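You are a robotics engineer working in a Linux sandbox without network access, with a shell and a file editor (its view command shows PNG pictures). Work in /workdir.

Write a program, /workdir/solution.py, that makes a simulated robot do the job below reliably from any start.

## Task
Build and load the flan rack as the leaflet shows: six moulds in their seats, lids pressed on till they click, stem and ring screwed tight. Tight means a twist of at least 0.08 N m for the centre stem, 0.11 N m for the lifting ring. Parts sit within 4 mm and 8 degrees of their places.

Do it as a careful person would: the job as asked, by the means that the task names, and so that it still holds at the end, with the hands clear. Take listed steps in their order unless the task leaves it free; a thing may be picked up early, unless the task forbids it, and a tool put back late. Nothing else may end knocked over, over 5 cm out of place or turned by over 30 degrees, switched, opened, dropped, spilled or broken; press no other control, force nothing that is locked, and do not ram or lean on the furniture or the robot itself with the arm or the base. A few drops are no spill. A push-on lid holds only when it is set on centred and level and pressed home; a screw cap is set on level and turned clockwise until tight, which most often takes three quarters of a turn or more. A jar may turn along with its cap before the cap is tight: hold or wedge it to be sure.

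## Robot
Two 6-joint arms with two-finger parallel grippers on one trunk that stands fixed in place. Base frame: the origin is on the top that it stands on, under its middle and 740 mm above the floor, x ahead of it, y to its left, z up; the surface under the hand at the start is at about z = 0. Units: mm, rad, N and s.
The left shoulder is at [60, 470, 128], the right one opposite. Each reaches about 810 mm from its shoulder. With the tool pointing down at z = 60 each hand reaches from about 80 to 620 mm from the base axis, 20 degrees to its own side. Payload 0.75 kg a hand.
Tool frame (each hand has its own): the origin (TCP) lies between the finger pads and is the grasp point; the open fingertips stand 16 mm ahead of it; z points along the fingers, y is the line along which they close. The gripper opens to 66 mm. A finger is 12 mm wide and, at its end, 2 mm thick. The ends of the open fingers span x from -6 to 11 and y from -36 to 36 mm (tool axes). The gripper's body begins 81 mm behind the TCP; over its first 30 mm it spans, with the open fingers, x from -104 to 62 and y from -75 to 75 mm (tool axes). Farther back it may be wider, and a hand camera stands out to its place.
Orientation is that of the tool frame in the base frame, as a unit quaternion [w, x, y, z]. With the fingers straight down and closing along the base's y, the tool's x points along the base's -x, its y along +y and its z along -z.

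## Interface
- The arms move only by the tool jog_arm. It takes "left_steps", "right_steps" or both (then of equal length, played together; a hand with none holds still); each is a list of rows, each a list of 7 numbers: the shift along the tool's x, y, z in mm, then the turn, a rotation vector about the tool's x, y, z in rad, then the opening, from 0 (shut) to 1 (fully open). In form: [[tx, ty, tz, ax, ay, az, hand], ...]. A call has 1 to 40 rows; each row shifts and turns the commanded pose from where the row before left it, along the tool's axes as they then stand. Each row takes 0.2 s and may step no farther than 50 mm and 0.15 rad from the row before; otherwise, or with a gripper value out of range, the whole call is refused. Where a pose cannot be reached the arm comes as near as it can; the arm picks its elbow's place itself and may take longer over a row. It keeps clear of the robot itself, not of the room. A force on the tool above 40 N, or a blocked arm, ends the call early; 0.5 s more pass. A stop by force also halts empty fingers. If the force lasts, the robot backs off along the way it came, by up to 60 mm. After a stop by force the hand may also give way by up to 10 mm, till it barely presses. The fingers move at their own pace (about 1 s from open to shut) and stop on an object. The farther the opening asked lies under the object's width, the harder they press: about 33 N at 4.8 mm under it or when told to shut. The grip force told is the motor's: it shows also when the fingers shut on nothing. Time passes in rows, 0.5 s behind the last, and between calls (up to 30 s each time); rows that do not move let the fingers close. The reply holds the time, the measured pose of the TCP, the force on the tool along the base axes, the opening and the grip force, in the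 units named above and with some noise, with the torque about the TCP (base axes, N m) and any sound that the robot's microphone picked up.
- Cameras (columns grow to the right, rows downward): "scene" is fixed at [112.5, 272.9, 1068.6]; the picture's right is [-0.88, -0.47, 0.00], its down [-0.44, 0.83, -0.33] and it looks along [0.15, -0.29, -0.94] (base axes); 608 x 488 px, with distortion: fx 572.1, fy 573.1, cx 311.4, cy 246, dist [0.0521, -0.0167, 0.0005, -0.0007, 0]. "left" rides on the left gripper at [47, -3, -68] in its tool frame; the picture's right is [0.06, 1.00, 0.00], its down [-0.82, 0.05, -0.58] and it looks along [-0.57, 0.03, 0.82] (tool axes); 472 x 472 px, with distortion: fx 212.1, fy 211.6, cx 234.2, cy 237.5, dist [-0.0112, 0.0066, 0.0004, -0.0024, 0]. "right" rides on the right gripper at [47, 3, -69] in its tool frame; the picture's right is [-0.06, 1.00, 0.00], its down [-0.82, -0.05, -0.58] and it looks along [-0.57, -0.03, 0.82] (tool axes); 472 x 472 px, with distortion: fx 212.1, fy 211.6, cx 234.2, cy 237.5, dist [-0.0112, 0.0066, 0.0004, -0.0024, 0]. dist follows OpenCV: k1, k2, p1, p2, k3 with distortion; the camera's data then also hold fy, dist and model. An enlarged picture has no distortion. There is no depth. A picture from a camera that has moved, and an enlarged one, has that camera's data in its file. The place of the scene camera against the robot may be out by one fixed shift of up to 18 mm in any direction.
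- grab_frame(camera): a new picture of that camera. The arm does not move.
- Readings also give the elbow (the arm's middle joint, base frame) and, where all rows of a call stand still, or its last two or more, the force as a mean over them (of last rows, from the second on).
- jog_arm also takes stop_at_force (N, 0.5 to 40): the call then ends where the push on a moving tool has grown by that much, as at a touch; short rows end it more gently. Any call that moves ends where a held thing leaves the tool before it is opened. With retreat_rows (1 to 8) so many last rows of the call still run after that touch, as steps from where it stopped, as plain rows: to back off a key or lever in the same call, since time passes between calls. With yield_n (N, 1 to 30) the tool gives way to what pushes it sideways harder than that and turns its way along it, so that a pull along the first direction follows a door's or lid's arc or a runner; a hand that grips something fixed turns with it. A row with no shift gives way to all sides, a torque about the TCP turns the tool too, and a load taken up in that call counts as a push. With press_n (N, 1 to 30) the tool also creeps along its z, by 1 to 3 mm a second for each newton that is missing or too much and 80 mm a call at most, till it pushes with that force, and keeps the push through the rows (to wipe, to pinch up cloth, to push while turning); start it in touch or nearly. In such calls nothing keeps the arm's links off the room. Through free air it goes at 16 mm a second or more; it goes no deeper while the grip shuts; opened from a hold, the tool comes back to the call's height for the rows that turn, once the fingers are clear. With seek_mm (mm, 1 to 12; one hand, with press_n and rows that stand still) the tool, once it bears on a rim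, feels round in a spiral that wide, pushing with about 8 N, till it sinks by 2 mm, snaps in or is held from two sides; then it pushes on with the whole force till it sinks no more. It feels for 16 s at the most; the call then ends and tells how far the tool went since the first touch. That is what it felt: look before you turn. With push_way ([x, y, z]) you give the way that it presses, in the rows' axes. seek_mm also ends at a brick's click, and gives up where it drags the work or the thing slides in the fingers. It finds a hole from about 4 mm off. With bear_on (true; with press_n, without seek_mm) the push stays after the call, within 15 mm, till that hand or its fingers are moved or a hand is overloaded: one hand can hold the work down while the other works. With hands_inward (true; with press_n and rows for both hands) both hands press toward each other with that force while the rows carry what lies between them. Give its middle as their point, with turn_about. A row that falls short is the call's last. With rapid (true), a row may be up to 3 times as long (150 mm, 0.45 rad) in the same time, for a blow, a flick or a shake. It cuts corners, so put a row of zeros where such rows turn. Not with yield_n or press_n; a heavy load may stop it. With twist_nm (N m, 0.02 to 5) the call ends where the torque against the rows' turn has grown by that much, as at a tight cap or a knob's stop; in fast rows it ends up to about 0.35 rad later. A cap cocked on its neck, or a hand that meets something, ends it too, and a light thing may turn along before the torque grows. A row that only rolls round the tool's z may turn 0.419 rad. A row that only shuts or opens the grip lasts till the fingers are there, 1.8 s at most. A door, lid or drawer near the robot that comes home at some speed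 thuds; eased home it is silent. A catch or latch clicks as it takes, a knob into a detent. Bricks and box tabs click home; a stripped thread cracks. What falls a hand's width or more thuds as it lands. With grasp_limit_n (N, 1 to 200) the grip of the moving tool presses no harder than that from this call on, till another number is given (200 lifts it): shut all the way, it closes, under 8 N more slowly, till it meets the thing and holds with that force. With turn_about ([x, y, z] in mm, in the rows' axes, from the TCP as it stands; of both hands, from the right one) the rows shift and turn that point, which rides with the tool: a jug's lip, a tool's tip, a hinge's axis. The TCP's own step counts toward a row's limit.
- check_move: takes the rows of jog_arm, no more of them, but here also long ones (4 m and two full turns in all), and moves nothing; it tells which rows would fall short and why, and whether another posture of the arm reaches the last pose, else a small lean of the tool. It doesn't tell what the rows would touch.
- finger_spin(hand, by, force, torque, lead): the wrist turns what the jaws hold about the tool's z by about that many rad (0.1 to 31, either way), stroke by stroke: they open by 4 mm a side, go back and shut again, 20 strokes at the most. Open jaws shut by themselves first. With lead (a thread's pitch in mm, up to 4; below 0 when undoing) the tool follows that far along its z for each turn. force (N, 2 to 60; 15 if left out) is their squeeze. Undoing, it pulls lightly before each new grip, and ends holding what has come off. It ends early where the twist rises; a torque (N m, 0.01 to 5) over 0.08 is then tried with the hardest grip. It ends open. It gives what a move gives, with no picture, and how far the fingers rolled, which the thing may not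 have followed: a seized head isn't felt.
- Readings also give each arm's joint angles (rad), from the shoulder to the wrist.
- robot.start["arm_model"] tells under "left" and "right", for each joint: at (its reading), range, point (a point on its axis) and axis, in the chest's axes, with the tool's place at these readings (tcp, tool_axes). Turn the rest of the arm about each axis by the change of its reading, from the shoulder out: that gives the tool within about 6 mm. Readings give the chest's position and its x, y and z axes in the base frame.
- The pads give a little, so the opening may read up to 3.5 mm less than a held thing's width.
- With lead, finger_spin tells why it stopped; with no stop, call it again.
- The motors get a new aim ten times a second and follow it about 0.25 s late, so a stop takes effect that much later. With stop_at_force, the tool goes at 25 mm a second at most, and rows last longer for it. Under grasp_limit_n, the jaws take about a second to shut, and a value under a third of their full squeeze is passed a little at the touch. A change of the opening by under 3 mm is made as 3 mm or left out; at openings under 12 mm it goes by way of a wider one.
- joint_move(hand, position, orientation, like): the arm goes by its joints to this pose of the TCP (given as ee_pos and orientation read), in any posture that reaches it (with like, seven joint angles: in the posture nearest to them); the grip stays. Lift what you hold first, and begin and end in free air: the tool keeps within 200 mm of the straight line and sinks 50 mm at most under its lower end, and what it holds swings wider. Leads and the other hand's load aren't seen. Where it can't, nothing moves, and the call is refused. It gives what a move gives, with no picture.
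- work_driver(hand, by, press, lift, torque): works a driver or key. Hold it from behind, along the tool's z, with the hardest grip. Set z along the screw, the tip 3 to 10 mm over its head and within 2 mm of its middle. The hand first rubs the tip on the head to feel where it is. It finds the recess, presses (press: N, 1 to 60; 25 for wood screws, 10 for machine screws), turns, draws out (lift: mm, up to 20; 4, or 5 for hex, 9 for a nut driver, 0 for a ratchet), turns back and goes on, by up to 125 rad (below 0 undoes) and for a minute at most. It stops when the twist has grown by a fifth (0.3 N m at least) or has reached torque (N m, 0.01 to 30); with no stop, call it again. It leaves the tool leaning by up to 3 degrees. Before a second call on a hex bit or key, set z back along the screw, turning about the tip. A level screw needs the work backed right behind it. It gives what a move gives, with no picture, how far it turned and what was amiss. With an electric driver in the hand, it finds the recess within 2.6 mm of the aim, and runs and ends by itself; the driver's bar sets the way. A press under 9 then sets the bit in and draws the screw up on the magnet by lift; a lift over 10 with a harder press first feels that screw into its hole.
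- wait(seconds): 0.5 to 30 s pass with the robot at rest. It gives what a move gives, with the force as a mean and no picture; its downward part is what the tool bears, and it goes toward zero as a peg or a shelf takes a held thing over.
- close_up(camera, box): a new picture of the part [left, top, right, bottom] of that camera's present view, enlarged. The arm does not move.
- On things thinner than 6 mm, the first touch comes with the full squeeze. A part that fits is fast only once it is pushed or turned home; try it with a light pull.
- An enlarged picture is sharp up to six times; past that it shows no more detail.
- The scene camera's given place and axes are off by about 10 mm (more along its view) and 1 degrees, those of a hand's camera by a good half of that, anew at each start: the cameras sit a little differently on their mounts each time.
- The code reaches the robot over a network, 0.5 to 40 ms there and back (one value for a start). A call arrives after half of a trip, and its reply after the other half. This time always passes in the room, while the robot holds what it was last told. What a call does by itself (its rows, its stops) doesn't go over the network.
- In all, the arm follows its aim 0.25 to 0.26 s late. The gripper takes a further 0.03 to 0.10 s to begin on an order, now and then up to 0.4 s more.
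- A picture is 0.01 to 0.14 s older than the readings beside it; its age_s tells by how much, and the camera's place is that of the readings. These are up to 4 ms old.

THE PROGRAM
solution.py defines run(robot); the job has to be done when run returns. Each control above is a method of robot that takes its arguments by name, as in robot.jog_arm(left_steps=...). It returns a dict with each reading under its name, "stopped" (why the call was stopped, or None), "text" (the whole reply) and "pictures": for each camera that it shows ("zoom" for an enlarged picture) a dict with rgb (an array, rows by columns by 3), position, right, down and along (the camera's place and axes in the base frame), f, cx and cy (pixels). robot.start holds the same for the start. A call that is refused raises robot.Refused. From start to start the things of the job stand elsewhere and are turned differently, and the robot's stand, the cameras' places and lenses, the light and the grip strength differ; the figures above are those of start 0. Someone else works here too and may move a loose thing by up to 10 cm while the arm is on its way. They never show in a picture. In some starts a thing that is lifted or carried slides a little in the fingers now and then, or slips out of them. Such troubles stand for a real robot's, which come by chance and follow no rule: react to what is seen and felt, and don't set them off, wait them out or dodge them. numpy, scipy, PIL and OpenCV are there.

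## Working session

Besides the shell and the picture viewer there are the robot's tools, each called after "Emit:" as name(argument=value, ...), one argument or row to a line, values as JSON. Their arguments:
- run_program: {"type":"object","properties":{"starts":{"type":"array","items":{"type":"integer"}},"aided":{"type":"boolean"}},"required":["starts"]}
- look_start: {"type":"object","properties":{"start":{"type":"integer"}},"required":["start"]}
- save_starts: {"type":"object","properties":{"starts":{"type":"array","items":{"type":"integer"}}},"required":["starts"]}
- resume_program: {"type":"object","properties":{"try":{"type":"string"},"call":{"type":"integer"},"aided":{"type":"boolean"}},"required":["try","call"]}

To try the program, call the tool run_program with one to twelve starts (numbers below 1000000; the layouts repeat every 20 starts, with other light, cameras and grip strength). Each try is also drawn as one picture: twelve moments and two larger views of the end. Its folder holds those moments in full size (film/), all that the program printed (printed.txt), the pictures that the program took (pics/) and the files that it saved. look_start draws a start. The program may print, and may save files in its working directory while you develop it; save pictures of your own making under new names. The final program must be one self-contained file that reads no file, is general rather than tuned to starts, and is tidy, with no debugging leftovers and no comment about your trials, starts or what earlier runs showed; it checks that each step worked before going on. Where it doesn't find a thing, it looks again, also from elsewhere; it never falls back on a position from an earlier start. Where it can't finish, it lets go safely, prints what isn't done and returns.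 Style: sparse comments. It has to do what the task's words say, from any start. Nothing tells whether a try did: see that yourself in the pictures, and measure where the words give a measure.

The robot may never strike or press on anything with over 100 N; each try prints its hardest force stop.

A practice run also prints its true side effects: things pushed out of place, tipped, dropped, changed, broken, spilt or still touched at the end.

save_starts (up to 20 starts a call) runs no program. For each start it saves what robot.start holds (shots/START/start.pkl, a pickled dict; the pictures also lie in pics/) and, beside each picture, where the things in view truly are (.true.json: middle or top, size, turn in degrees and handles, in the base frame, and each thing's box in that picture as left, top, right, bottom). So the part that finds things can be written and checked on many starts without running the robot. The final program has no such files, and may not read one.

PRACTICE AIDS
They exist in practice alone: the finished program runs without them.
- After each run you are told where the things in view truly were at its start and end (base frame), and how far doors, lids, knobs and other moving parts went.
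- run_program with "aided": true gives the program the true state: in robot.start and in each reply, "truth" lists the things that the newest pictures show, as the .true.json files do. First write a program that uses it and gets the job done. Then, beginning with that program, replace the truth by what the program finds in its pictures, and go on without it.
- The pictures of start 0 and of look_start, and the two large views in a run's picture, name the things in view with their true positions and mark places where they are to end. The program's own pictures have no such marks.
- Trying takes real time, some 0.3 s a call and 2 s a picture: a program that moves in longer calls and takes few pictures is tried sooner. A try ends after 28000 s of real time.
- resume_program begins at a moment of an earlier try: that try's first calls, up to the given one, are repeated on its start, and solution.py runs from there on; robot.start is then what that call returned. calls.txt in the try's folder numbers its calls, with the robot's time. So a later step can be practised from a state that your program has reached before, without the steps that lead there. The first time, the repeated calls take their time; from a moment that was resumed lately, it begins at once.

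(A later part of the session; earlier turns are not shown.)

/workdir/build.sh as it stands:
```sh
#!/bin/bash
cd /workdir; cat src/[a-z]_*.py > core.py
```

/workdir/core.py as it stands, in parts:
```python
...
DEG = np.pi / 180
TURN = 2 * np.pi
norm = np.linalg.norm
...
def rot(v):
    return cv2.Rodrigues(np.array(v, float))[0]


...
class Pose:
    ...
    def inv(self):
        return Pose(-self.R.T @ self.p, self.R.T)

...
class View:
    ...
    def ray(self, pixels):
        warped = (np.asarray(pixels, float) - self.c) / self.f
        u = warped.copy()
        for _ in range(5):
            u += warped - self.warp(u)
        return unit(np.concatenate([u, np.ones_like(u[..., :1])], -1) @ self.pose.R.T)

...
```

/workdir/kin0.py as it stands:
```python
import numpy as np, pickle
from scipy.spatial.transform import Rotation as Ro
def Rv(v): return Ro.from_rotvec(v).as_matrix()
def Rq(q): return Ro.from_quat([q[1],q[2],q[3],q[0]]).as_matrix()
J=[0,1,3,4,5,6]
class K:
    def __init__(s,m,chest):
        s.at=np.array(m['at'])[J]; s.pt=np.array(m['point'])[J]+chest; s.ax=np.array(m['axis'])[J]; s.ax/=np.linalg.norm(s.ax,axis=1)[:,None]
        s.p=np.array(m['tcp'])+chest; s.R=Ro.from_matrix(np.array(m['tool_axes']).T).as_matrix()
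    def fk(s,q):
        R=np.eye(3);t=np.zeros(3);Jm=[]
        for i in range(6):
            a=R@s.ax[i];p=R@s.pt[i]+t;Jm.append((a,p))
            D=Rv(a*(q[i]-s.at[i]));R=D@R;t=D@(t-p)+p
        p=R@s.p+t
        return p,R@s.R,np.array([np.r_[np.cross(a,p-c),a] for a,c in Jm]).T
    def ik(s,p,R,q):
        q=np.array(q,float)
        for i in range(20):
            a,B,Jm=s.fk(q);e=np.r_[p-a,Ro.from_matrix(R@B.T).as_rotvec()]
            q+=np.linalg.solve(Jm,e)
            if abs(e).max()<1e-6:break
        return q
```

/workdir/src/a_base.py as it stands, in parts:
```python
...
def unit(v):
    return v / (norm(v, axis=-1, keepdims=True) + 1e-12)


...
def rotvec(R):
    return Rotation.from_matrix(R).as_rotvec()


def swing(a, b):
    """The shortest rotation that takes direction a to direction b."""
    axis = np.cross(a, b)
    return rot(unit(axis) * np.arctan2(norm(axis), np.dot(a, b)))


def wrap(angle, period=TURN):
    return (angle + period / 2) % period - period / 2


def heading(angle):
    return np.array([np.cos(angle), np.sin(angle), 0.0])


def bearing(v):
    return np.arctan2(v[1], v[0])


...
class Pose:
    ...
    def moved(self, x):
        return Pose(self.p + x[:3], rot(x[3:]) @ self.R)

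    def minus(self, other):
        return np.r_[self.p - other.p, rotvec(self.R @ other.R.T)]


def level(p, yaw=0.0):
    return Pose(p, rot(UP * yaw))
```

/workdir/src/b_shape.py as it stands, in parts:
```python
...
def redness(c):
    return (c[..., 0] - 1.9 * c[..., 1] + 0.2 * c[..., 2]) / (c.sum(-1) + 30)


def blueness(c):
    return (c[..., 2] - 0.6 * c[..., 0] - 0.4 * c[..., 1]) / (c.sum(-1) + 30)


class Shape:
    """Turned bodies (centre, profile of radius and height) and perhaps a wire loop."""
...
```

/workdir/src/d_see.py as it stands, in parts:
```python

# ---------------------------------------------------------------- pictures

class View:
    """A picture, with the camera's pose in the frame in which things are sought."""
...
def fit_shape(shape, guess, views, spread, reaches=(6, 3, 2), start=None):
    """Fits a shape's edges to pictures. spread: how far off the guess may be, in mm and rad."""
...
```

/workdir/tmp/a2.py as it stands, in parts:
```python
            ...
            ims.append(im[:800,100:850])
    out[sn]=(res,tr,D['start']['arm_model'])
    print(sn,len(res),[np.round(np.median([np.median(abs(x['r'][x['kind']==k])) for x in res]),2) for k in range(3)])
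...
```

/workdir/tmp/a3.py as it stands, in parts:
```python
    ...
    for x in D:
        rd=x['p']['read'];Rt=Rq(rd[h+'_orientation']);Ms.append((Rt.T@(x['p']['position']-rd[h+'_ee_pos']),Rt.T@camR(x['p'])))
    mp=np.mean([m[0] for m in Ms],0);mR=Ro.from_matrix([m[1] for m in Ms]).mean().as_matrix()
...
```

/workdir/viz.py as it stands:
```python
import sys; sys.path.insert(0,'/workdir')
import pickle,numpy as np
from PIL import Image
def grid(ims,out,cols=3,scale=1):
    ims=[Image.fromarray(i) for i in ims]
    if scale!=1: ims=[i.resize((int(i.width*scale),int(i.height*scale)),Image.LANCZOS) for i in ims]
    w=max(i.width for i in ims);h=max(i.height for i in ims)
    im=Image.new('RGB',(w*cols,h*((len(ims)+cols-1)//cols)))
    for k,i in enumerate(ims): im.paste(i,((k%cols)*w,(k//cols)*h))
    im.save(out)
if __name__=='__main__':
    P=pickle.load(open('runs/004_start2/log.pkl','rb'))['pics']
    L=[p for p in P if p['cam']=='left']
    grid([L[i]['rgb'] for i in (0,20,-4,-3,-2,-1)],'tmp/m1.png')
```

View /workdir/tmp/m1.png

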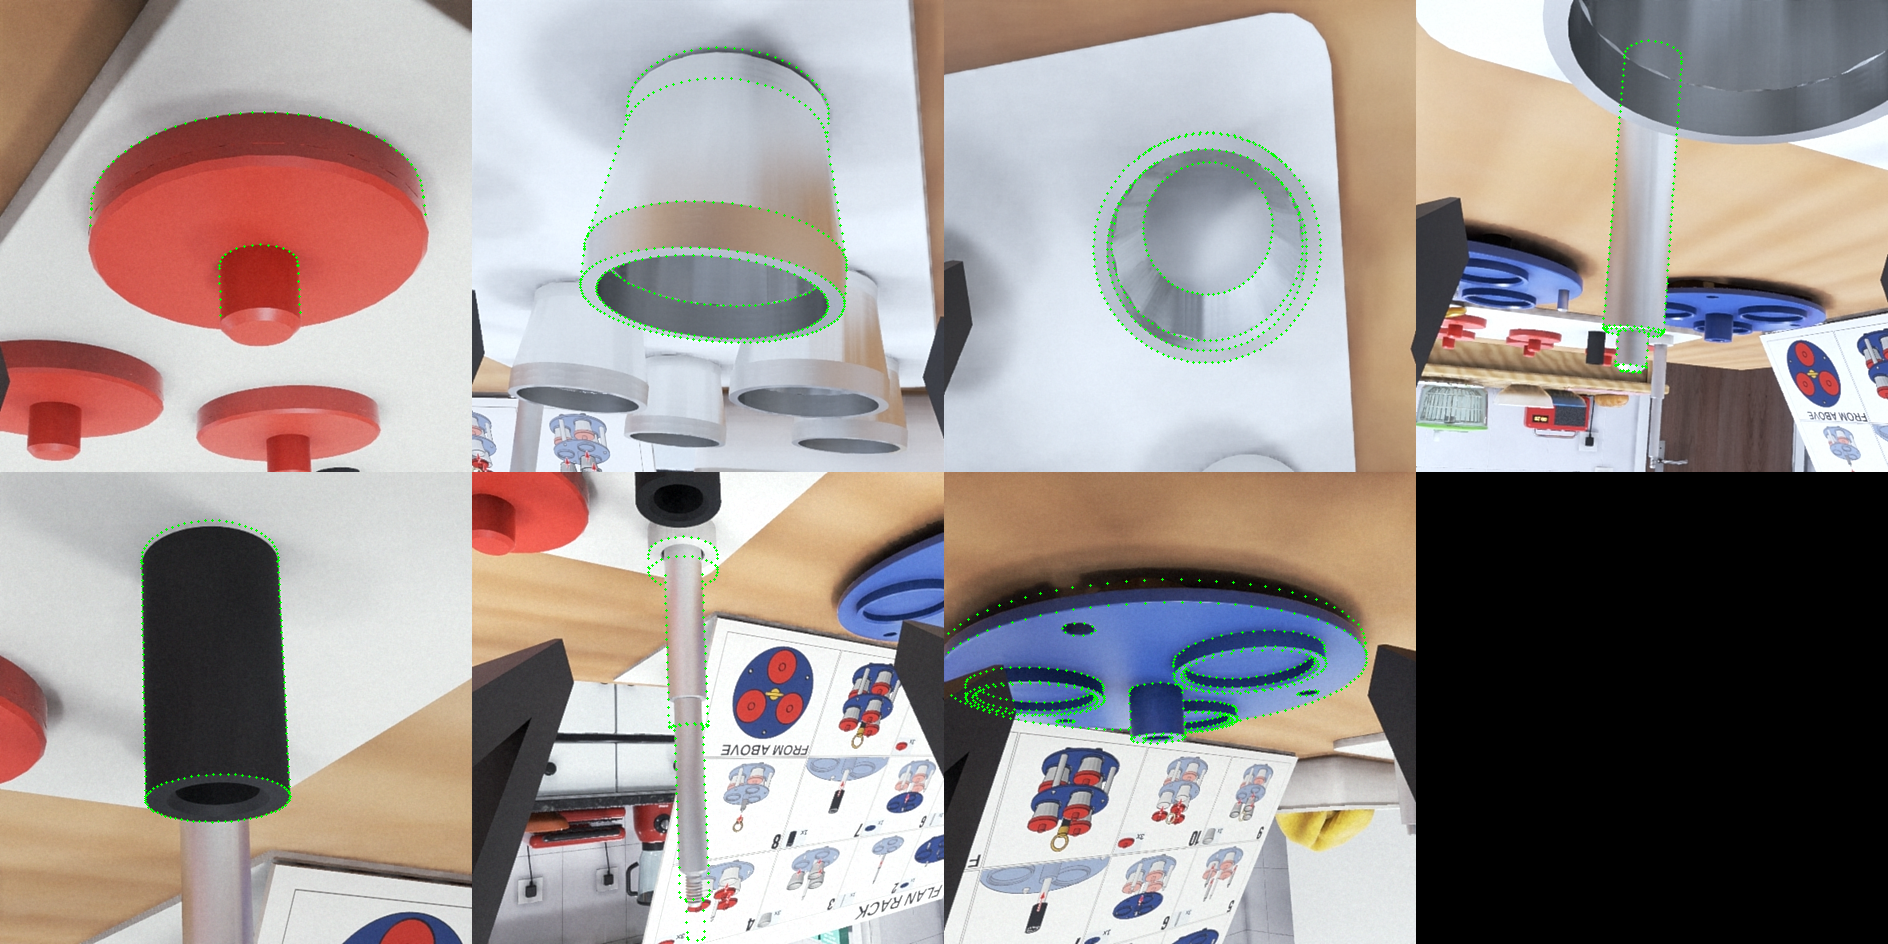

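```bash
cd /workdir; cat > src/c_parts.py <<'E'


def thirds(radius, phase=0.0):
    return [radius * heading(phase + k * TURN / 3) for k in range(3)]


def is_blue(c):
    return blueness(c) > 0.06


def is_red(c):
    return redness(c) > 0.05


def seat_bodies(z):
    return [(c[:2], [(25.5, z), (25.5, z + 5), (23.3, z + 5), (22.1, z + 3.8), (22.1, z)]) for c in SEATS]


PEGS, SEATS = thirds(69.0), thirds(47.0, np.pi / 3)
AXIS = (0, 0)
BASE = Shape("footed rack",
             [(AXIS, [(0, 9.8), (80.9, 9.8), (80.9, 16), (0, 16)]),
              (AXIS, [(2.8, 16), (2.8, 27), (1.8, 28), (0, 28)])]
             + [(c[:2], [(3.5, 16), (3.5, 28.9), (2.4, 30), (0, 30)]) for c in PEGS] + seat_bodies(16),
             colour=is_blue)
UPPER = Shape("upper rack",
              [(AXIS, [(5.9, 0), (80.9, 0), (80.9, 4), (11, 4), (11, 24), (5.9, 24), (5.9, 0)])]
              + [(c[:2], [(4.5, 4), (4.5, 0)]) for c in PEGS] + seat_bodies(4),
              colour=is_blue)
MOULD = Shape("mould", [(AXIS, [(0, 0), (19.8, 0), (20.8, 1), (20.8, 6), (26, 32), (26, 40), (23, 40), (23, 32),
                                (18, 5.2), (0, 5.2)])])
LID = Shape("lid", [(AXIS, [(0, 0), (29.5, 0), (29.5, 8.8), (7, 8.8), (7, 19.8), (5.6, 21.2), (0, 21.2)])],
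            colour=is_red)
PILLAR = Shape("pillar", [(AXIS, [(0, 0), (7, 0), (7, 68), (3.5, 68), (3.5, 75.9), (2.4, 77), (0, 77)])])
SLEEVE = Shape("sleeve", [(AXIS, [(0, 0), (9.2, 0), (9.2, 34), (5.8, 34), (5.8, 0)])])
E
./build.sh; cat > tmp/c1.py <<'E'
from dev import *
import kin0,time
old=pickle.load(open('tmp/fits.pkl','rb'));out={}
for sn in (2,0,5,14):
    D=pickle.load(open(f'runs/004_start{sn}/log.pkl','rb'));P=[p for p in D['pics'] if p['tag'] in('cal','small','z')]
    L=[];t=time.time()
    for o,p in zip(old[sn][0],P):
        v=View(p,Pose());g=Pose(o['t'],o['R']);g=g+(-2*g.axis)
        f=fit_shape(BASE,g,[v],[4,4,4,.05,.05,.05],(6,3,2,2))
        L.append(dict(cam=p['cam'],told=v.told,fit=f,q=np.array(p['read'][p['cam']+'_joint angles'])[kin0.J],tag=p['tag']))
    print(sn,(time.time()-t)/len(L),np.array([l['fit'].score for l in L])[:24],np.sqrt(np.diag(np.linalg.inv(L[0]['fit'].information)))*[1,1,1,57,57,57])
    out[sn]=(L,old[sn][1],old[sn][2])
pickle.dump(out,open('tmp/fits3.pkl','wb'))
E
cat > tmp/c2.py <<'E'
from dev import *
import kin0
out=pickle.load(open('tmp/fits3.pkl','rb'))
for sn,(L,tr,am) in out.items():
  c=np.array(tr['centre'],float)*[1,1,0]
  for h in('left','right'):
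    k=kin0.K(am[h],np.array([0,0,128.]));D=[l for l in L if l['cam']==h and l['fit'].score>.5]
    Ms=[Pose(*k.fk(l['q'])[:2]).inv@l['told'] for l in D];M=Pose(np.mean([m.p for m in Ms],0),Rotation.from_matrix([m.R for m in Ms]).mean().as_matrix())
    for l in D:
        T=l['told']@M.inv;l['q']=k.ik(T.p,T.R,l['q'])
    y=np.array([(l['told']@l['fit'].pose).yaw for l in D]);ym=np.angle(np.exp(3j*y).mean())/3
    y0=tr['yaw']*DEG;y0+=30*DEG*np.round((ym-y0)/(30*DEG))
    prev=D[0]['q']
    for l,yy in zip(D,y):
        l['W']=level(c,y0+TURN/3*np.round((yy-y0)/(TURN/3)));l['s']=np.sign(l['q']-prev);prev=l['q']
    D=D[:24]
    sig=np.array([4]*6+[6]*3+[1.]*3+[3]*3+[2]*6+[1]*2+[1]*6)
    def resid(v,use):
        x=np.zeros(29);x[use]=v;r=[]
        for l in D:
            q=l['q'];tau=k.fk(q)[2][2]/500
            T=Pose(x[12:15],rot([x[21]*.01,x[22]*.01,0]))@Pose(*k.fk(q+x[:6]*.01-x[15:21]*tau*.01-x[23:29]*.01*l['s'])[:2])@M@Pose(x[6:9],rot(x[9:12]*.01))
            r.append((T@l['fit'].pose).minus(l['W'])*[1,1,1,172,172,172])
        return np.r_[np.ravel(r),.3*v/sig[use]]
    for name,use in(('off+mount',np.r_[0:12]),('+base',np.r_[0:15]),('+sag',np.r_[0:15,16:20]),('+lash',np.r_[0:15,16:20,23:29])):
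        s=least_squares(resid,np.zeros(len(use)),args=(use,),loss='soft_l1',f_scale=.5)
        r=s.fun[:len(D)*6].reshape(-1,6);r[:,3:]/=3
        print(sn,h,len(D),name,'res',np.sqrt((r**2).mean(0)),*(('\n    off',s.x[:6]*.573,'mnt',s.x[6:9],s.x[9:12]*.573,'base',s.x[12:15],s.x[15:]*.573) if name=='+lash' else ()))
E
python3 -m tmp.c1; python3 -m tmp.c2
```

```text
2 0.027080597021640875 [0.56 0.53 0.56 0.55 0.6  0.58 0.54 0.56 0.21 0.52 0.56 0.56 0.58 0.61 0.54 0.56 0.51 0.57 0.58 0.56 0.64 0.55 0.57 0.57] [0.15 0.2  0.37 0.43 0.37 0.26]
0 0.02444794239142002 [0.51 0.43 0.44 0.46 0.51 0.51 0.49 0.5  0.48 0.4  0.5  0.46 0.5  0.52 0.46 0.48 0.47 0.49 0.51 0.48 0.57 0.49 0.47 0.48] [0.13 0.19 0.33 0.41 0.35 0.25]
5 0.02438797094883063 [0.48 0.39 0.42 0.48 0.48 0.48 0.19 0.47 0.18 0.16 0.47 0.44 0.47 0.5  0.46 0.47 0.45 0.48 0.48 0.17 0.52 0.17 0.16 0.16] [0.12 0.2  0.27 0.38 0.31 0.24]
14 0.026402699641692333 [0.57 0.19 0.45 0.55 0.56 0.52 0.6  0.6  0.58 0.51 0.53 0.49 0.59 0.2  0.51 0.53 0.6  0.56 0.58 0.57 0.64 0.55 0.56 0.56] [0.17 0.19 0.46 0.44 0.4  0.25]
2 left 24 off+mount res [0.69 0.71 0.79 0.14 0.16 0.11]
2 left 24 +base res [0.2  0.22 0.23 0.09 0.09 0.05]
2 left 24 +sag res [0.2  0.22 0.23 0.09 0.09 0.05]
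2 left 24 +lash res [0.2  0.2  0.22 0.08 0.09 0.05] 
    off [-0.78 -0.45 -0.08  1.84 -3.38 -3.26] mnt [-1.6  -0.99 -8.13] [-0.06 -0.37 -0.04] base [-13.84   0.31  -2.44] [ 0.07 -0.42 -0.15  0.23 -0.02  0.   -0.   -0.01 -0.01 -0.03]
2 right 24 off+mount res [2.8  7.38 3.37 0.07 0.1  0.1 ]
2 right 24 +base res [2.66 7.15 3.2  0.07 0.08 0.11]
2 right 24 +sag res [2.34 6.4  2.59 0.08 0.09 0.1 ]
2 right 24 +lash res [2.33 6.35 2.56 0.09 0.09 0.1 ] 
    off [ 0.68 -3.38  2.47 -1.01 -1.28  1.59] mnt [-1.1   7.99  0.02] [-0.73 -0.15  0.01] base [ 4.89  4.96 -3.51] [ 1.82 -0.19  0.69 -1.93 -0.    0.01  0.01 -0.   -0.   -0.01]
0 left 7 off+mount res [0.28 0.29 0.57 0.1  0.15 0.06]
0 left 7 +base res [0.14 0.12 0.37 0.1  0.11 0.05]
0 left 7 +sag res [0.11 0.14 0.37 0.1  0.09 0.05]
0 left 7 +lash res [0.08 0.12 0.3  0.07 0.1  0.06] 
    off [ 1.04  1.07 -0.21 -2.76  1.36 -2.32] mnt [-1.91 -3.67 -1.21] [-0.61  0.67  0.68] base [ 3.93 -0.64 -1.08] [-0.97 -0.11 -0.58 -0.35 -0.   -0.07 -0.02 -0.01  0.04 -0.  ]
0 right 7 off+mount res [0.49 0.38 0.52 0.16 0.09 0.11]
0 right 7 +base res [0.26 0.44 0.3  0.09 0.06 0.11]
0 right 7 +sag res [0.31 0.34 0.29 0.09 0.06 0.12]
0 right 7 +lash res [0.33 0.11 0.22 0.08 0.06 0.08] 
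    off [-0.17 -0.33  0.1   0.78 -1.24 -0.99] mnt [ 3.54  3.68 -0.5 ] [ 0.3   0.03 -0.08] base [-4.08 -2.01 -1.49] [ 0.55  0.14  0.09  0.43  0.08  0.02 -0.02 -0.01 -0.09 -0.05]
5 left 2 off+mount res [0.01 0.04 0.55 0.05 0.08 0.03]
5 left 2 +base res [0.05 0.04 0.29 0.06 0.05 0.03]
5 left 2 +sag res [0.04 0.03 0.23 0.06 0.06 0.03]
5 left 2 +lash res [0.01 0.02 0.02 0.02 0.01 0.  ] 
    off [ 1.46  1.02 -0.6  -3.39 -1.08 -0.26] mnt [-0.9   2.94  0.55] [-0.1   0.07  0.08] base [ 0.11 -1.08  0.04] [ 0.2  -0.07 -0.   -0.04  0.02  0.08 -0.12  0.14 -0.29 -0.11]
5 right 7 off+mount res [0.2  0.07 0.26 0.05 0.1  0.12]
5 right 7 +base res [0.12 0.14 0.24 0.06 0.06 0.1 ]
5 right 7 +sag res [0.12 0.12 0.18 0.05 0.06 0.1 ]
5 right 7 +lash res [0.11 0.12 0.18 0.04 0.05 0.08] 
    off [ 0.19  0.33 -0.29 -0.06  0.74  1.94] mnt [ 5.59 -1.42  4.16] [-0.35 -0.23 -0.07] base [ 2.98 -1.52 -1.73] [-0.12 -0.13 -0.33  0.42  0.01  0.02  0.04 -0.    0.01 -0.05]
14 left 24 off+mount res [0.34 0.36 0.35 0.17 0.2  0.07]
14 left 24 +base res [0.12 0.16 0.27 0.13 0.12 0.07]
14 left 24 +sag res [0.12 0.16 0.25 0.13 0.11 0.08]
14 left 24 +lash res [0.14 0.15 0.24 0.12 0.11 0.07] 
    off [-0.02 -0.43 -0.06  1.96  0.78  0.02] mnt [-0.91  3.4  -3.29] [-0.03 -0.35 -0.23] base [ 7.85  5.63 -2.44] [ 0.17  0.13 -0.86 -0.71 -0.    0.01  0.01 -0.    0.03  0.01]
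14 right 24 off+mount res [0.4  0.32 0.25 0.16 0.13 0.08]
14 right 24 +base res [0.17 0.14 0.24 0.11 0.11 0.05]
14 right 24 +sag res [0.18 0.14 0.23 0.08 0.11 0.05]
14 right 24 +lash res [0.17 0.13 0.22 0.08 0.11 0.05] 
    off [ 0.2  -0.19  0.54 -1.85 -1.53  1.03] mnt [-2.33  1.35  1.81] [-0.13  0.04  0.13] base [-7.39  2.45 -3.34] [ 0.03 -0.36 -0.94 -0.78  0.   -0.01 -0.01  0.02 -0.01 -0.  ]
```

```bash
cd /workdir; cat > src/f_chain.py <<'E'


# ---------------------------------------------------------------- kinematics

JOINTS = [0, 1, 3, 4, 5, 6]
# How far off the readings may be: joint zeros, sag, foot, camera place and camera axes.
ERROR_SPREAD = np.r_[1.0 * DEG, 0.5 * DEG, 0.5 * DEG, [2.5 * DEG] * 3, [0.4 * DEG] * 3, 8, 8, 4, [4] * 3, [0.5 * DEG] * 3]


def reported_pose(reading, side):
    w, x, y, z = reading[side + "_orientation"]
    return Pose(reading[side + "_ee_pos"], Rotation.from_quat([x, y, z, w]).as_matrix())


class Chain:
    """One arm's geometry, as the readings have it and with the errors that calibration finds."""

    def __init__(self, start, side):
        model = start["arm_model"][side]
        chest = np.array(start["chest position"], float)
        self.home = np.array(model["at"])[JOINTS]
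        self.limits = np.array(model["range"])[JOINTS]
        self.points = np.array(model["point"])[JOINTS] + chest
        self.axes = unit(np.array(model["axis"])[JOINTS])
        self.tool = Pose(model["tcp"] + chest, Rotation.from_matrix(np.array(model["tool_axes"]).T).as_matrix())
        self.shoulder = self.points[1]
        self.told_mount = self.tool.inv @ View(start["pictures"][side]).told
        self.errors = np.zeros(len(ERROR_SPREAD))

    def told(self, q):
        """The tool's pose as the readings would give it, and its motion per joint."""
        R, p = np.eye(3), np.zeros(3)
        axes, points = np.zeros((6, 3)), np.zeros((6, 3))
        for i in range(6):
            axes[i], points[i] = R @ self.axes[i], R @ self.points[i] + p
            turn = rot(axes[i] * (q[i] - self.home[i]))
            R, p = turn @ R, turn @ (p - points[i]) + points[i]
        tool = Pose(p, R) @ self.tool
        return tool, np.vstack([np.cross(axes, tool.p - points).T, axes.T])

    def true(self, q, errors=None):
        errors = self.errors if errors is None else errors
        bent = q + errors[:6]
        bent[[1, 2, 4]] -= errors[6:9] * self.told(q)[1][2, [1, 2, 4]] / 500
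        tool, motion = self.told(bent)
        return tool + errors[9:12], motion

    def mount(self, errors=None):
        return self.told_mount.moved((self.errors if errors is None else errors)[12:])

    def solve(self, forward, goal, q):
        for _ in range(25):
            pose, motion = forward(q)
            miss = goal.minus(pose)
            if norm(miss[:3]) < 0.01 and norm(miss[3:]) < 5e-5:
                return q
            step = np.linalg.solve(motion + 1e-9 * np.eye(6), miss)
            q = q + step * min(1, 0.4 / np.abs(step).max())
        return None

    def reach(self, goal):
        """Joint angles for a true pose, with the elbow up and room to spare, or None."""
        turn = wrap(bearing(goal.p - 200 * goal.axis - self.shoulder) - bearing(self.tool.p - self.shoulder))
        q = np.array([self.home[0] + turn * self.axes[0][2], 0.3, 1.2, 0, 1.4, 0])
        seed = self.true(q)[0]
        q[5] = rotvec(goal.R.T @ (swing(seed.axis, goal.axis) @ seed.R))[2] * -1
        q = self.solve(self.true, goal, q)
        if q is None:
            return None
        q[5] = wrap(q[5])
        roomy = (q > self.limits[:, 0] + 0.07).all() and (q < self.limits[:, 1] - 0.07).all()
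        return q if roomy and q[2] > 0.4 and abs(q[3]) < 2.0 and q[4] > 0.25 else None
E
./build.sh; cat > tmp/c3.py <<'E'
from dev import *
out=pickle.load(open('tmp/fits3.pkl','rb'));res={}
for sn,(L,tr,am) in out.items():
  st=pickle.load(open(f'runs/004_start{sn}/log.pkl','rb'))['start']
  for h in('left','right'):
    ch=Chain(st,h);D=[l for l in L if l['cam']==h and l['fit'].score>.38][:24]
    for l in D:l['q']=ch.solve(ch.told,l['told']@ch.told_mount.inv,l['q'])
    W0=D[0]['told']@D[0]['fit'].pose
    for l in D:
        y=(l['told']@l['fit'].pose).yaw;l['k']=y-wrap(y-W0.yaw,TURN/3)-W0.yaw
    def resid(x):
        e=x[:18]*ERROR_SPREAD
        return np.r_[np.ravel([(ch.true(l['q'],e)[0]@ch.mount(e)@l['fit'].pose).minus(level([*tr['centre'][:2],0],W0.yaw+x[18]*.1+l['k']))/[.2,.2,.25,.002,.002,.0015] for l in D]),x[:18]]
    s=least_squares(resid,np.zeros(19),loss='cauchy',f_scale=3)
    ch.errors=s.x[:18]*ERROR_SPREAD;sd=np.sqrt(np.diag(np.linalg.inv(s.jac.T@s.jac)))[:18]*ERROR_SPREAD
    u=np.r_[[57.3]*9,[1]*6,[57.3]*3]
    print(sn,h,np.median(abs(s.fun))*1.5,ch.errors*u);res[sn,h]=ch
print(sd*u)
pickle.dump(res,open('tmp/chains.pkl','wb'))
g=ch.true(np.array([.8,.4,1.,.3,1.5,2.]))[0];print(ch.reach(g))
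E
python3 -m tmp.c3
cat > tmp/f1.py <<'E'
from dev import *
C=pickle.load(open('tmp/chains.pkl','rb'))
# silhouette of each finger, cast onto planes y = +-(opening/2): shows the inner face's outline
import collections
for sn in (2,0,5,14):
  P=pickle.load(open(f'runs/004_start{sn}/log.pkl','rb'))['pics']
  for h in('left','right'):
    ch=C[sn,h];p=[p for p in P if p['cam']==h and p['tag']=='partz'][0];p2=[p for p in P if p['cam']==h and p['tag']=='z'][0]
    feats=[]
    for p in (p,p2):
        v=View(p,ch.mount());m=(cv2.GaussianBlur(v.rgb,(0,0),.7).max(2)<85).astype(np.uint8)
        m=cv2.morphologyEx(m,cv2.MORPH_OPEN,np.ones((5,5)))
        n,lab,stt,ce=cv2.connectedComponentsWithStats(m);ks=sorted(np.argsort(-stt[1:,4])[:2]+1,key=lambda k:ce[k][0])
        f=[]
        for k,sg in zip(ks,(1,-1)):
            c=max(cv2.findContours((lab==k).astype(np.uint8),0,1)[0],key=len)[:,0]
            near=c[np.argmax(-c[:,1]+.5*sg*c[:,0])];far=c[np.argmax(sg*c[:,0]-.12*c[:,1]*(1 if 1 else 0))]
            f.append((v.ray(near),v.ray(far)))
        feats.append((f,p['read'][h+'_opening']))
    f,op=feats[1];o=ch.mount().p;s=''
    for f,op in feats:
      for j in (0,1):
        A=np.array([f[0][j],-f[1][j]]).T;t=np.linalg.lstsq(A,[0,-op,0],rcond=None)[0];s+=str(o+(t[0]*f[0][j]+t[1]*f[1][j])/2)
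      s+=f' op {op} | '
    print(sn,h,s)
E
python3 -m tmp.f1
```

```text
2 left 0.7975534415268313 [ 0.37 -0.15 -0.35  1.76 -3.47 -3.34 -0.11 -0.08  0.01 -5.87  5.02 -1.58  5.18 -1.86 -5.92  0.36 -0.02  0.13]Traceback (most recent call last):
  File "<frozen runpy>", line 203, in _run_module_as_main
  File "<frozen runpy>", line 88, in _run_code
  File "/workdir/tmp/c3.py", line 14, in <module>
    s=least_squares(resid,np.zeros(19),loss='cauchy',f_scale=3)
    return func(*args, **kwargs)
    vector_fun = VectorFunction(
        fun_wrapped,
    ...<6 lines>...
        workers=workers
    )
    self._update_fun()
    ~~~~~~~~~~~~~~~~^^
    self.f = self.fun_wrapped(xp_copy(self.x))
             ~~~~~~~~~~~~~~~~^^^^^^^^^^^^^^^^^
    return np.atleast_1d(self.fun(x))
                         ~~~~~~~~^^^
    return self.f(x, *self.args, **self.kwargs)
           ~~~~~~^^^^^^^^^^^^^^^^^^^^^^^^^^^^^^
  File "/workdir/tmp/c3.py", line 13, in resid
    return np.r_[np.ravel([(ch.true(l['q'],e)[0]@ch.mount(e)@l['fit'].pose).minus(level([*tr['centre'][:2],0],W0.yaw+x[18]*.1+l['k']))/[.2,.2,.25,.002,.002,.0015] for l in D]),x[:18]]
                            ~~~~~~~^^^^^^^^^^
  File "/workdir/core.py", line 410, in true
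    bent = q + errors[:6]
           ~~^~~~~~~~~~~~
TypeError: unsupported operand type(s) for +: 'NoneType' and 'float'
Traceback (most recent call last):
  File "/workdir/tmp/f1.py", line 2, in <module>
    C=pickle.load(open('tmp/chains.pkl','rb'))
                  ~~~~^^^^^^^^^^^^^^^^^^^^^^^
FileNotFoundError: [Errno 2] No such file or directory: 'tmp/chains.pkl'
```

```bash
cd /workdir; ls; ls src tmp runs; cat build.sh; cat src/a_base.py src/b_shape.py src/c_parts.py
```

```text
__pycache__
build.sh
core.py
dev.py
kin0.py
lib0.py
mont.py
pics
runs
shots
solution.py
src
start0
tmp
vis0.py
viz.py
runs:
002_start2
003_start0
003_start2
003_start3
003_start5
004_start0
004_start14
004_start2
004_start5
005_start14

src:
a_base.py
b_shape.py
c_parts.py
d_see.py
f_chain.py

tmp:
a1.py
a2.py
a3.py
a4.py
c1.py
c2.py
c3.py
f1.py
fits.pkl
fits2.pkl
fits3.pkl
g1.py
g2.py
lidsets.pkl
m1.png
m2.png
m3.png
mouldsets.pkl
pillarsets.pkl
racksets.pkl
racksets2.pkl
sc0.png
sc12.png
sc16.png
sc4.png
sc8.png
sleevesets.pkl
stemsets.pkl
uppersets.pkl
v1.py
#!/bin/bash
cd /workdir; cat src/[a-z]_*.py > core.py
"""Builds and loads the flan rack, guided by the two hand cameras."""
import itertools

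import cv2
import numpy as np
from scipy.optimize import least_squares
from scipy.spatial.transform import Rotation

cv2.setNumThreads(1)
UP = np.array([0.0, 0.0, 1.0])
DEG = np.pi / 180
TURN = 2 * np.pi
norm = np.linalg.norm


class Trouble(Exception):
    """A step did not work."""


# ---------------------------------------------------------------- geometry

def unit(v):
    return v / (norm(v, axis=-1, keepdims=True) + 1e-12)


def skew(v):
    return np.array([[0, -v[2], v[1]], [v[2], 0, -v[0]], [-v[1], v[0], 0]])


def rot(v):
    return cv2.Rodrigues(np.array(v, float))[0]


def rotvec(R):
    return Rotation.from_matrix(R).as_rotvec()


def swing(a, b):
    """The shortest rotation that takes direction a to direction b."""
    axis = np.cross(a, b)
    return rot(unit(axis) * np.arctan2(norm(axis), np.dot(a, b)))


def wrap(angle, period=TURN):
    return (angle + period / 2) % period - period / 2


def heading(angle):
    return np.array([np.cos(angle), np.sin(angle), 0.0])


def bearing(v):
    return np.arctan2(v[1], v[0])


def apart(a, b):
    return np.hypot(a[0] - b[0], a[1] - b[1])


class Pose:
    def __init__(self, p=(0, 0, 0), R=None):
        self.p = np.array(p, float)
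        self.R = np.eye(3) if R is None else R

    def __matmul__(self, other):
        return Pose(self.p + self.R @ other.p, self.R @ other.R)

    def __call__(self, points):
        return np.asarray(points, float) @ self.R.T + self.p

    def __add__(self, shift):
        return Pose(self.p + shift, self.R)

    @property
    def inv(self):
        return Pose(-self.R.T @ self.p, self.R.T)

    @property
    def axis(self):
        return self.R[:, 2]

    @property
    def tilt(self):
        return np.arccos(np.clip(self.R[2, 2], -1, 1))

    @property
    def yaw(self):
        return np.arctan2(self.R[1, 0] - self.R[0, 1], self.R[0, 0] + self.R[1, 1])

    def moved(self, x):
        return Pose(self.p + x[:3], rot(x[3:]) @ self.R)

    def minus(self, other):
        return np.r_[self.p - other.p, rotvec(self.R @ other.R.T)]


def level(p, yaw=0.0):
    return Pose(p, rot(UP * yaw))


# ---------------------------------------------------------------- shapes

def redness(c):
    return (c[..., 0] - 1.9 * c[..., 1] + 0.2 * c[..., 2]) / (c.sum(-1) + 30)


def blueness(c):
    return (c[..., 2] - 0.6 * c[..., 0] - 0.4 * c[..., 1]) / (c.sum(-1) + 30)


class Shape:
    """Turned bodies (centre, profile of radius and height) and perhaps a wire loop."""

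    def __init__(self, name, bodies, loop=None, colour=None):
        self.name, self.loop, self.colour = name, loop, colour
        rings, walls = [], []
        for centre, profile in bodies:
            corners = np.array(profile, float)
            normals = unit(np.diff(corners, axis=0)[:, ::-1] * [1, -1])
            for i, (a, b) in enumerate(zip(corners, corners[1:])):
                walls.append([*centre, *a, *b, *normals[i]])
            for i, corner in enumerate(corners):
                before, after = normals[max(i - 1, 0)], normals[min(i, len(normals) - 1)]
                if corner[0] > 0 and (before @ after < 0.995 or i in (0, len(normals))):
                    rings.append([*centre, *corner, *unit(before + after)])
        self.rings, self.walls = np.array(rings), np.array(walls)
        self.radius = (np.hypot(self.rings[:, 0], self.rings[:, 1]) + self.rings[:, 2]).max()
        self.height = self.rings[:, 3].max()
        if loop:
            self.radius, self.height = loop[1] + loop[2], sum(loop)

    def hides(self, points, eye):
        """Which points this shape hides from the eye, all in the shape's own frame."""
        cx, cy, r0, z0, r1, z1 = self.walls[:, :6].T
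        d = eye - points
        x, y, z = points[:, :1] - cx, points[:, 1:2] - cy, points[:, 2:]
        dx, dy, dz = d[:, :1], d[:, 1:2], d[:, 2:] + 1e-9
        flat = z0 == z1
        t = (z0 - z) / dz
        r = np.hypot(x + t * dx, y + t * dy)
        hit = flat & (t > 0) & (t < 1) & ((r - r0) * (r - r1) < 0)
        k = (r1 - r0) / np.where(flat, 1, z1 - z0)
        r = r0 + k * (z - z0)
        a = dx * dx + dy * dy - (k * dz) ** 2 + 1e-9
        b = x * dx + y * dy - r * k * dz
        square = b * b - a * (x * x + y * y - r * r)
        for sign in (-1, 1):
            t = (sign * np.sqrt(np.abs(square)) - b) / a
            at = z + t * dz
            hit |= ~flat & (square > 0) & (t > 0) & (t < 1) & ((at - z0) * (at - z1) < 0)
        hit = hit.any(1)
        if self.loop:
            height, big, small = self.loop
            ray = points[:, None] + unit(d)[:, None] * np.arange(1.0, 40, 1.5)[:, None]
            off = np.hypot(np.hypot(ray[..., 0], ray[..., 2] - height) - big, ray[..., 1])
            hit |= (off < small - 0.1).any(1)
        return hit

    def edges(self, eye, pitch):
        """Points and tangents of the creases and outlines that the eye can see."""
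        found = []
        for cx, cy, r, z, nr, nz in self.rings:
            count = int(np.clip(TURN * r / pitch, 10, 110))
            a = (np.arange(count) + 0.37) * TURN / count
            out = np.c_[np.cos(a), np.sin(a), 0 * a]
            found.append((r * out + [cx, cy, z], np.c_[-out[:, 1], out[:, 0], 0 * a], nr * out + nz * UP))
        for cx, cy, r0, z0, r1, z1, nr, nz in self.walls:
            if abs(z1 - z0) < 3 or nr < 0.5:
                continue
            to = eye - [cx, cy, z0]
            cosine = (r0 - nz / nr * to[2]) / (np.hypot(to[0], to[1]) + 1e-9)
            if abs(cosine) > 0.98:
                continue
            count = max(2, int(abs(z1 - z0) / pitch))
            s = (np.arange(count)[:, None] + 0.5) / count
            for sign in (-1, 1):
                out = heading(bearing(to) + sign * np.arccos(cosine))
                along = (r1 - r0) * out + (z1 - z0) * UP
                found.append((r0 * out + [cx, cy, z0] + s * along, unit(along) + 0 * s, nr * out + nz * UP + 0 * s))
        if self.loop:
            height, big, small = self.loop
            a = np.linspace(-2.3, 2.3, max(12, int(4.6 * big / pitch)))
            middle = np.c_[big * np.sin(a), 0 * a, height + big * np.cos(a)]
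            along = np.c_[np.cos(a), 0 * a, -np.sin(a)]
            out = unit(np.cross(along, eye - middle))
            found += [(middle + small * out, along, out), (middle - small * out, along, -out)]
        points, tangents, normals = (np.vstack(part) for part in zip(*found))
        seen = ~self.hides(points + 0.15 * normals, eye)
        return points[seen], tangents[seen]


def thirds(radius, phase=0.0):
    return [radius * heading(phase + k * TURN / 3) for k in range(3)]


def is_blue(c):
    return blueness(c) > 0.06


def is_red(c):
    return redness(c) > 0.05


def seat_bodies(z):
    return [(c[:2], [(25.5, z), (25.5, z + 5), (23.3, z + 5), (22.1, z + 3.8), (22.1, z)]) for c in SEATS]


PEGS, SEATS = thirds(69.0), thirds(47.0, np.pi / 3)
AXIS = (0, 0)
BASE = Shape("footed rack",
             [(AXIS, [(0, 9.8), (80.9, 9.8), (80.9, 16), (0, 16)]),
              (AXIS, [(2.8, 16), (2.8, 27), (1.8, 28), (0, 28)])]
             + [(c[:2], [(3.5, 16), (3.5, 28.9), (2.4, 30), (0, 30)]) for c in PEGS] + seat_bodies(16),
             colour=is_blue)
UPPER = Shape("upper rack",
              [(AXIS, [(5.9, 0), (80.9, 0), (80.9, 4), (11, 4), (11, 24), (5.9, 24), (5.9, 0)])]
              + [(c[:2], [(4.5, 4), (4.5, 0)]) for c in PEGS] + seat_bodies(4),
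              colour=is_blue)
MOULD = Shape("mould", [(AXIS, [(0, 0), (19.8, 0), (20.8, 1), (20.8, 6), (26, 32), (26, 40), (23, 40), (23, 32),
                                (18, 5.2), (0, 5.2)])])
LID = Shape("lid", [(AXIS, [(0, 0), (29.5, 0), (29.5, 8.8), (7, 8.8), (7, 19.8), (5.6, 21.2), (0, 21.2)])],
            colour=is_red)
PILLAR = Shape("pillar", [(AXIS, [(0, 0), (7, 0), (7, 68), (3.5, 68), (3.5, 75.9), (2.4, 77), (0, 77)])])
SLEEVE = Shape("sleeve", [(AXIS, [(0, 0), (9.2, 0), (9.2, 34), (5.8, 34), (5.8, 0)])])
```

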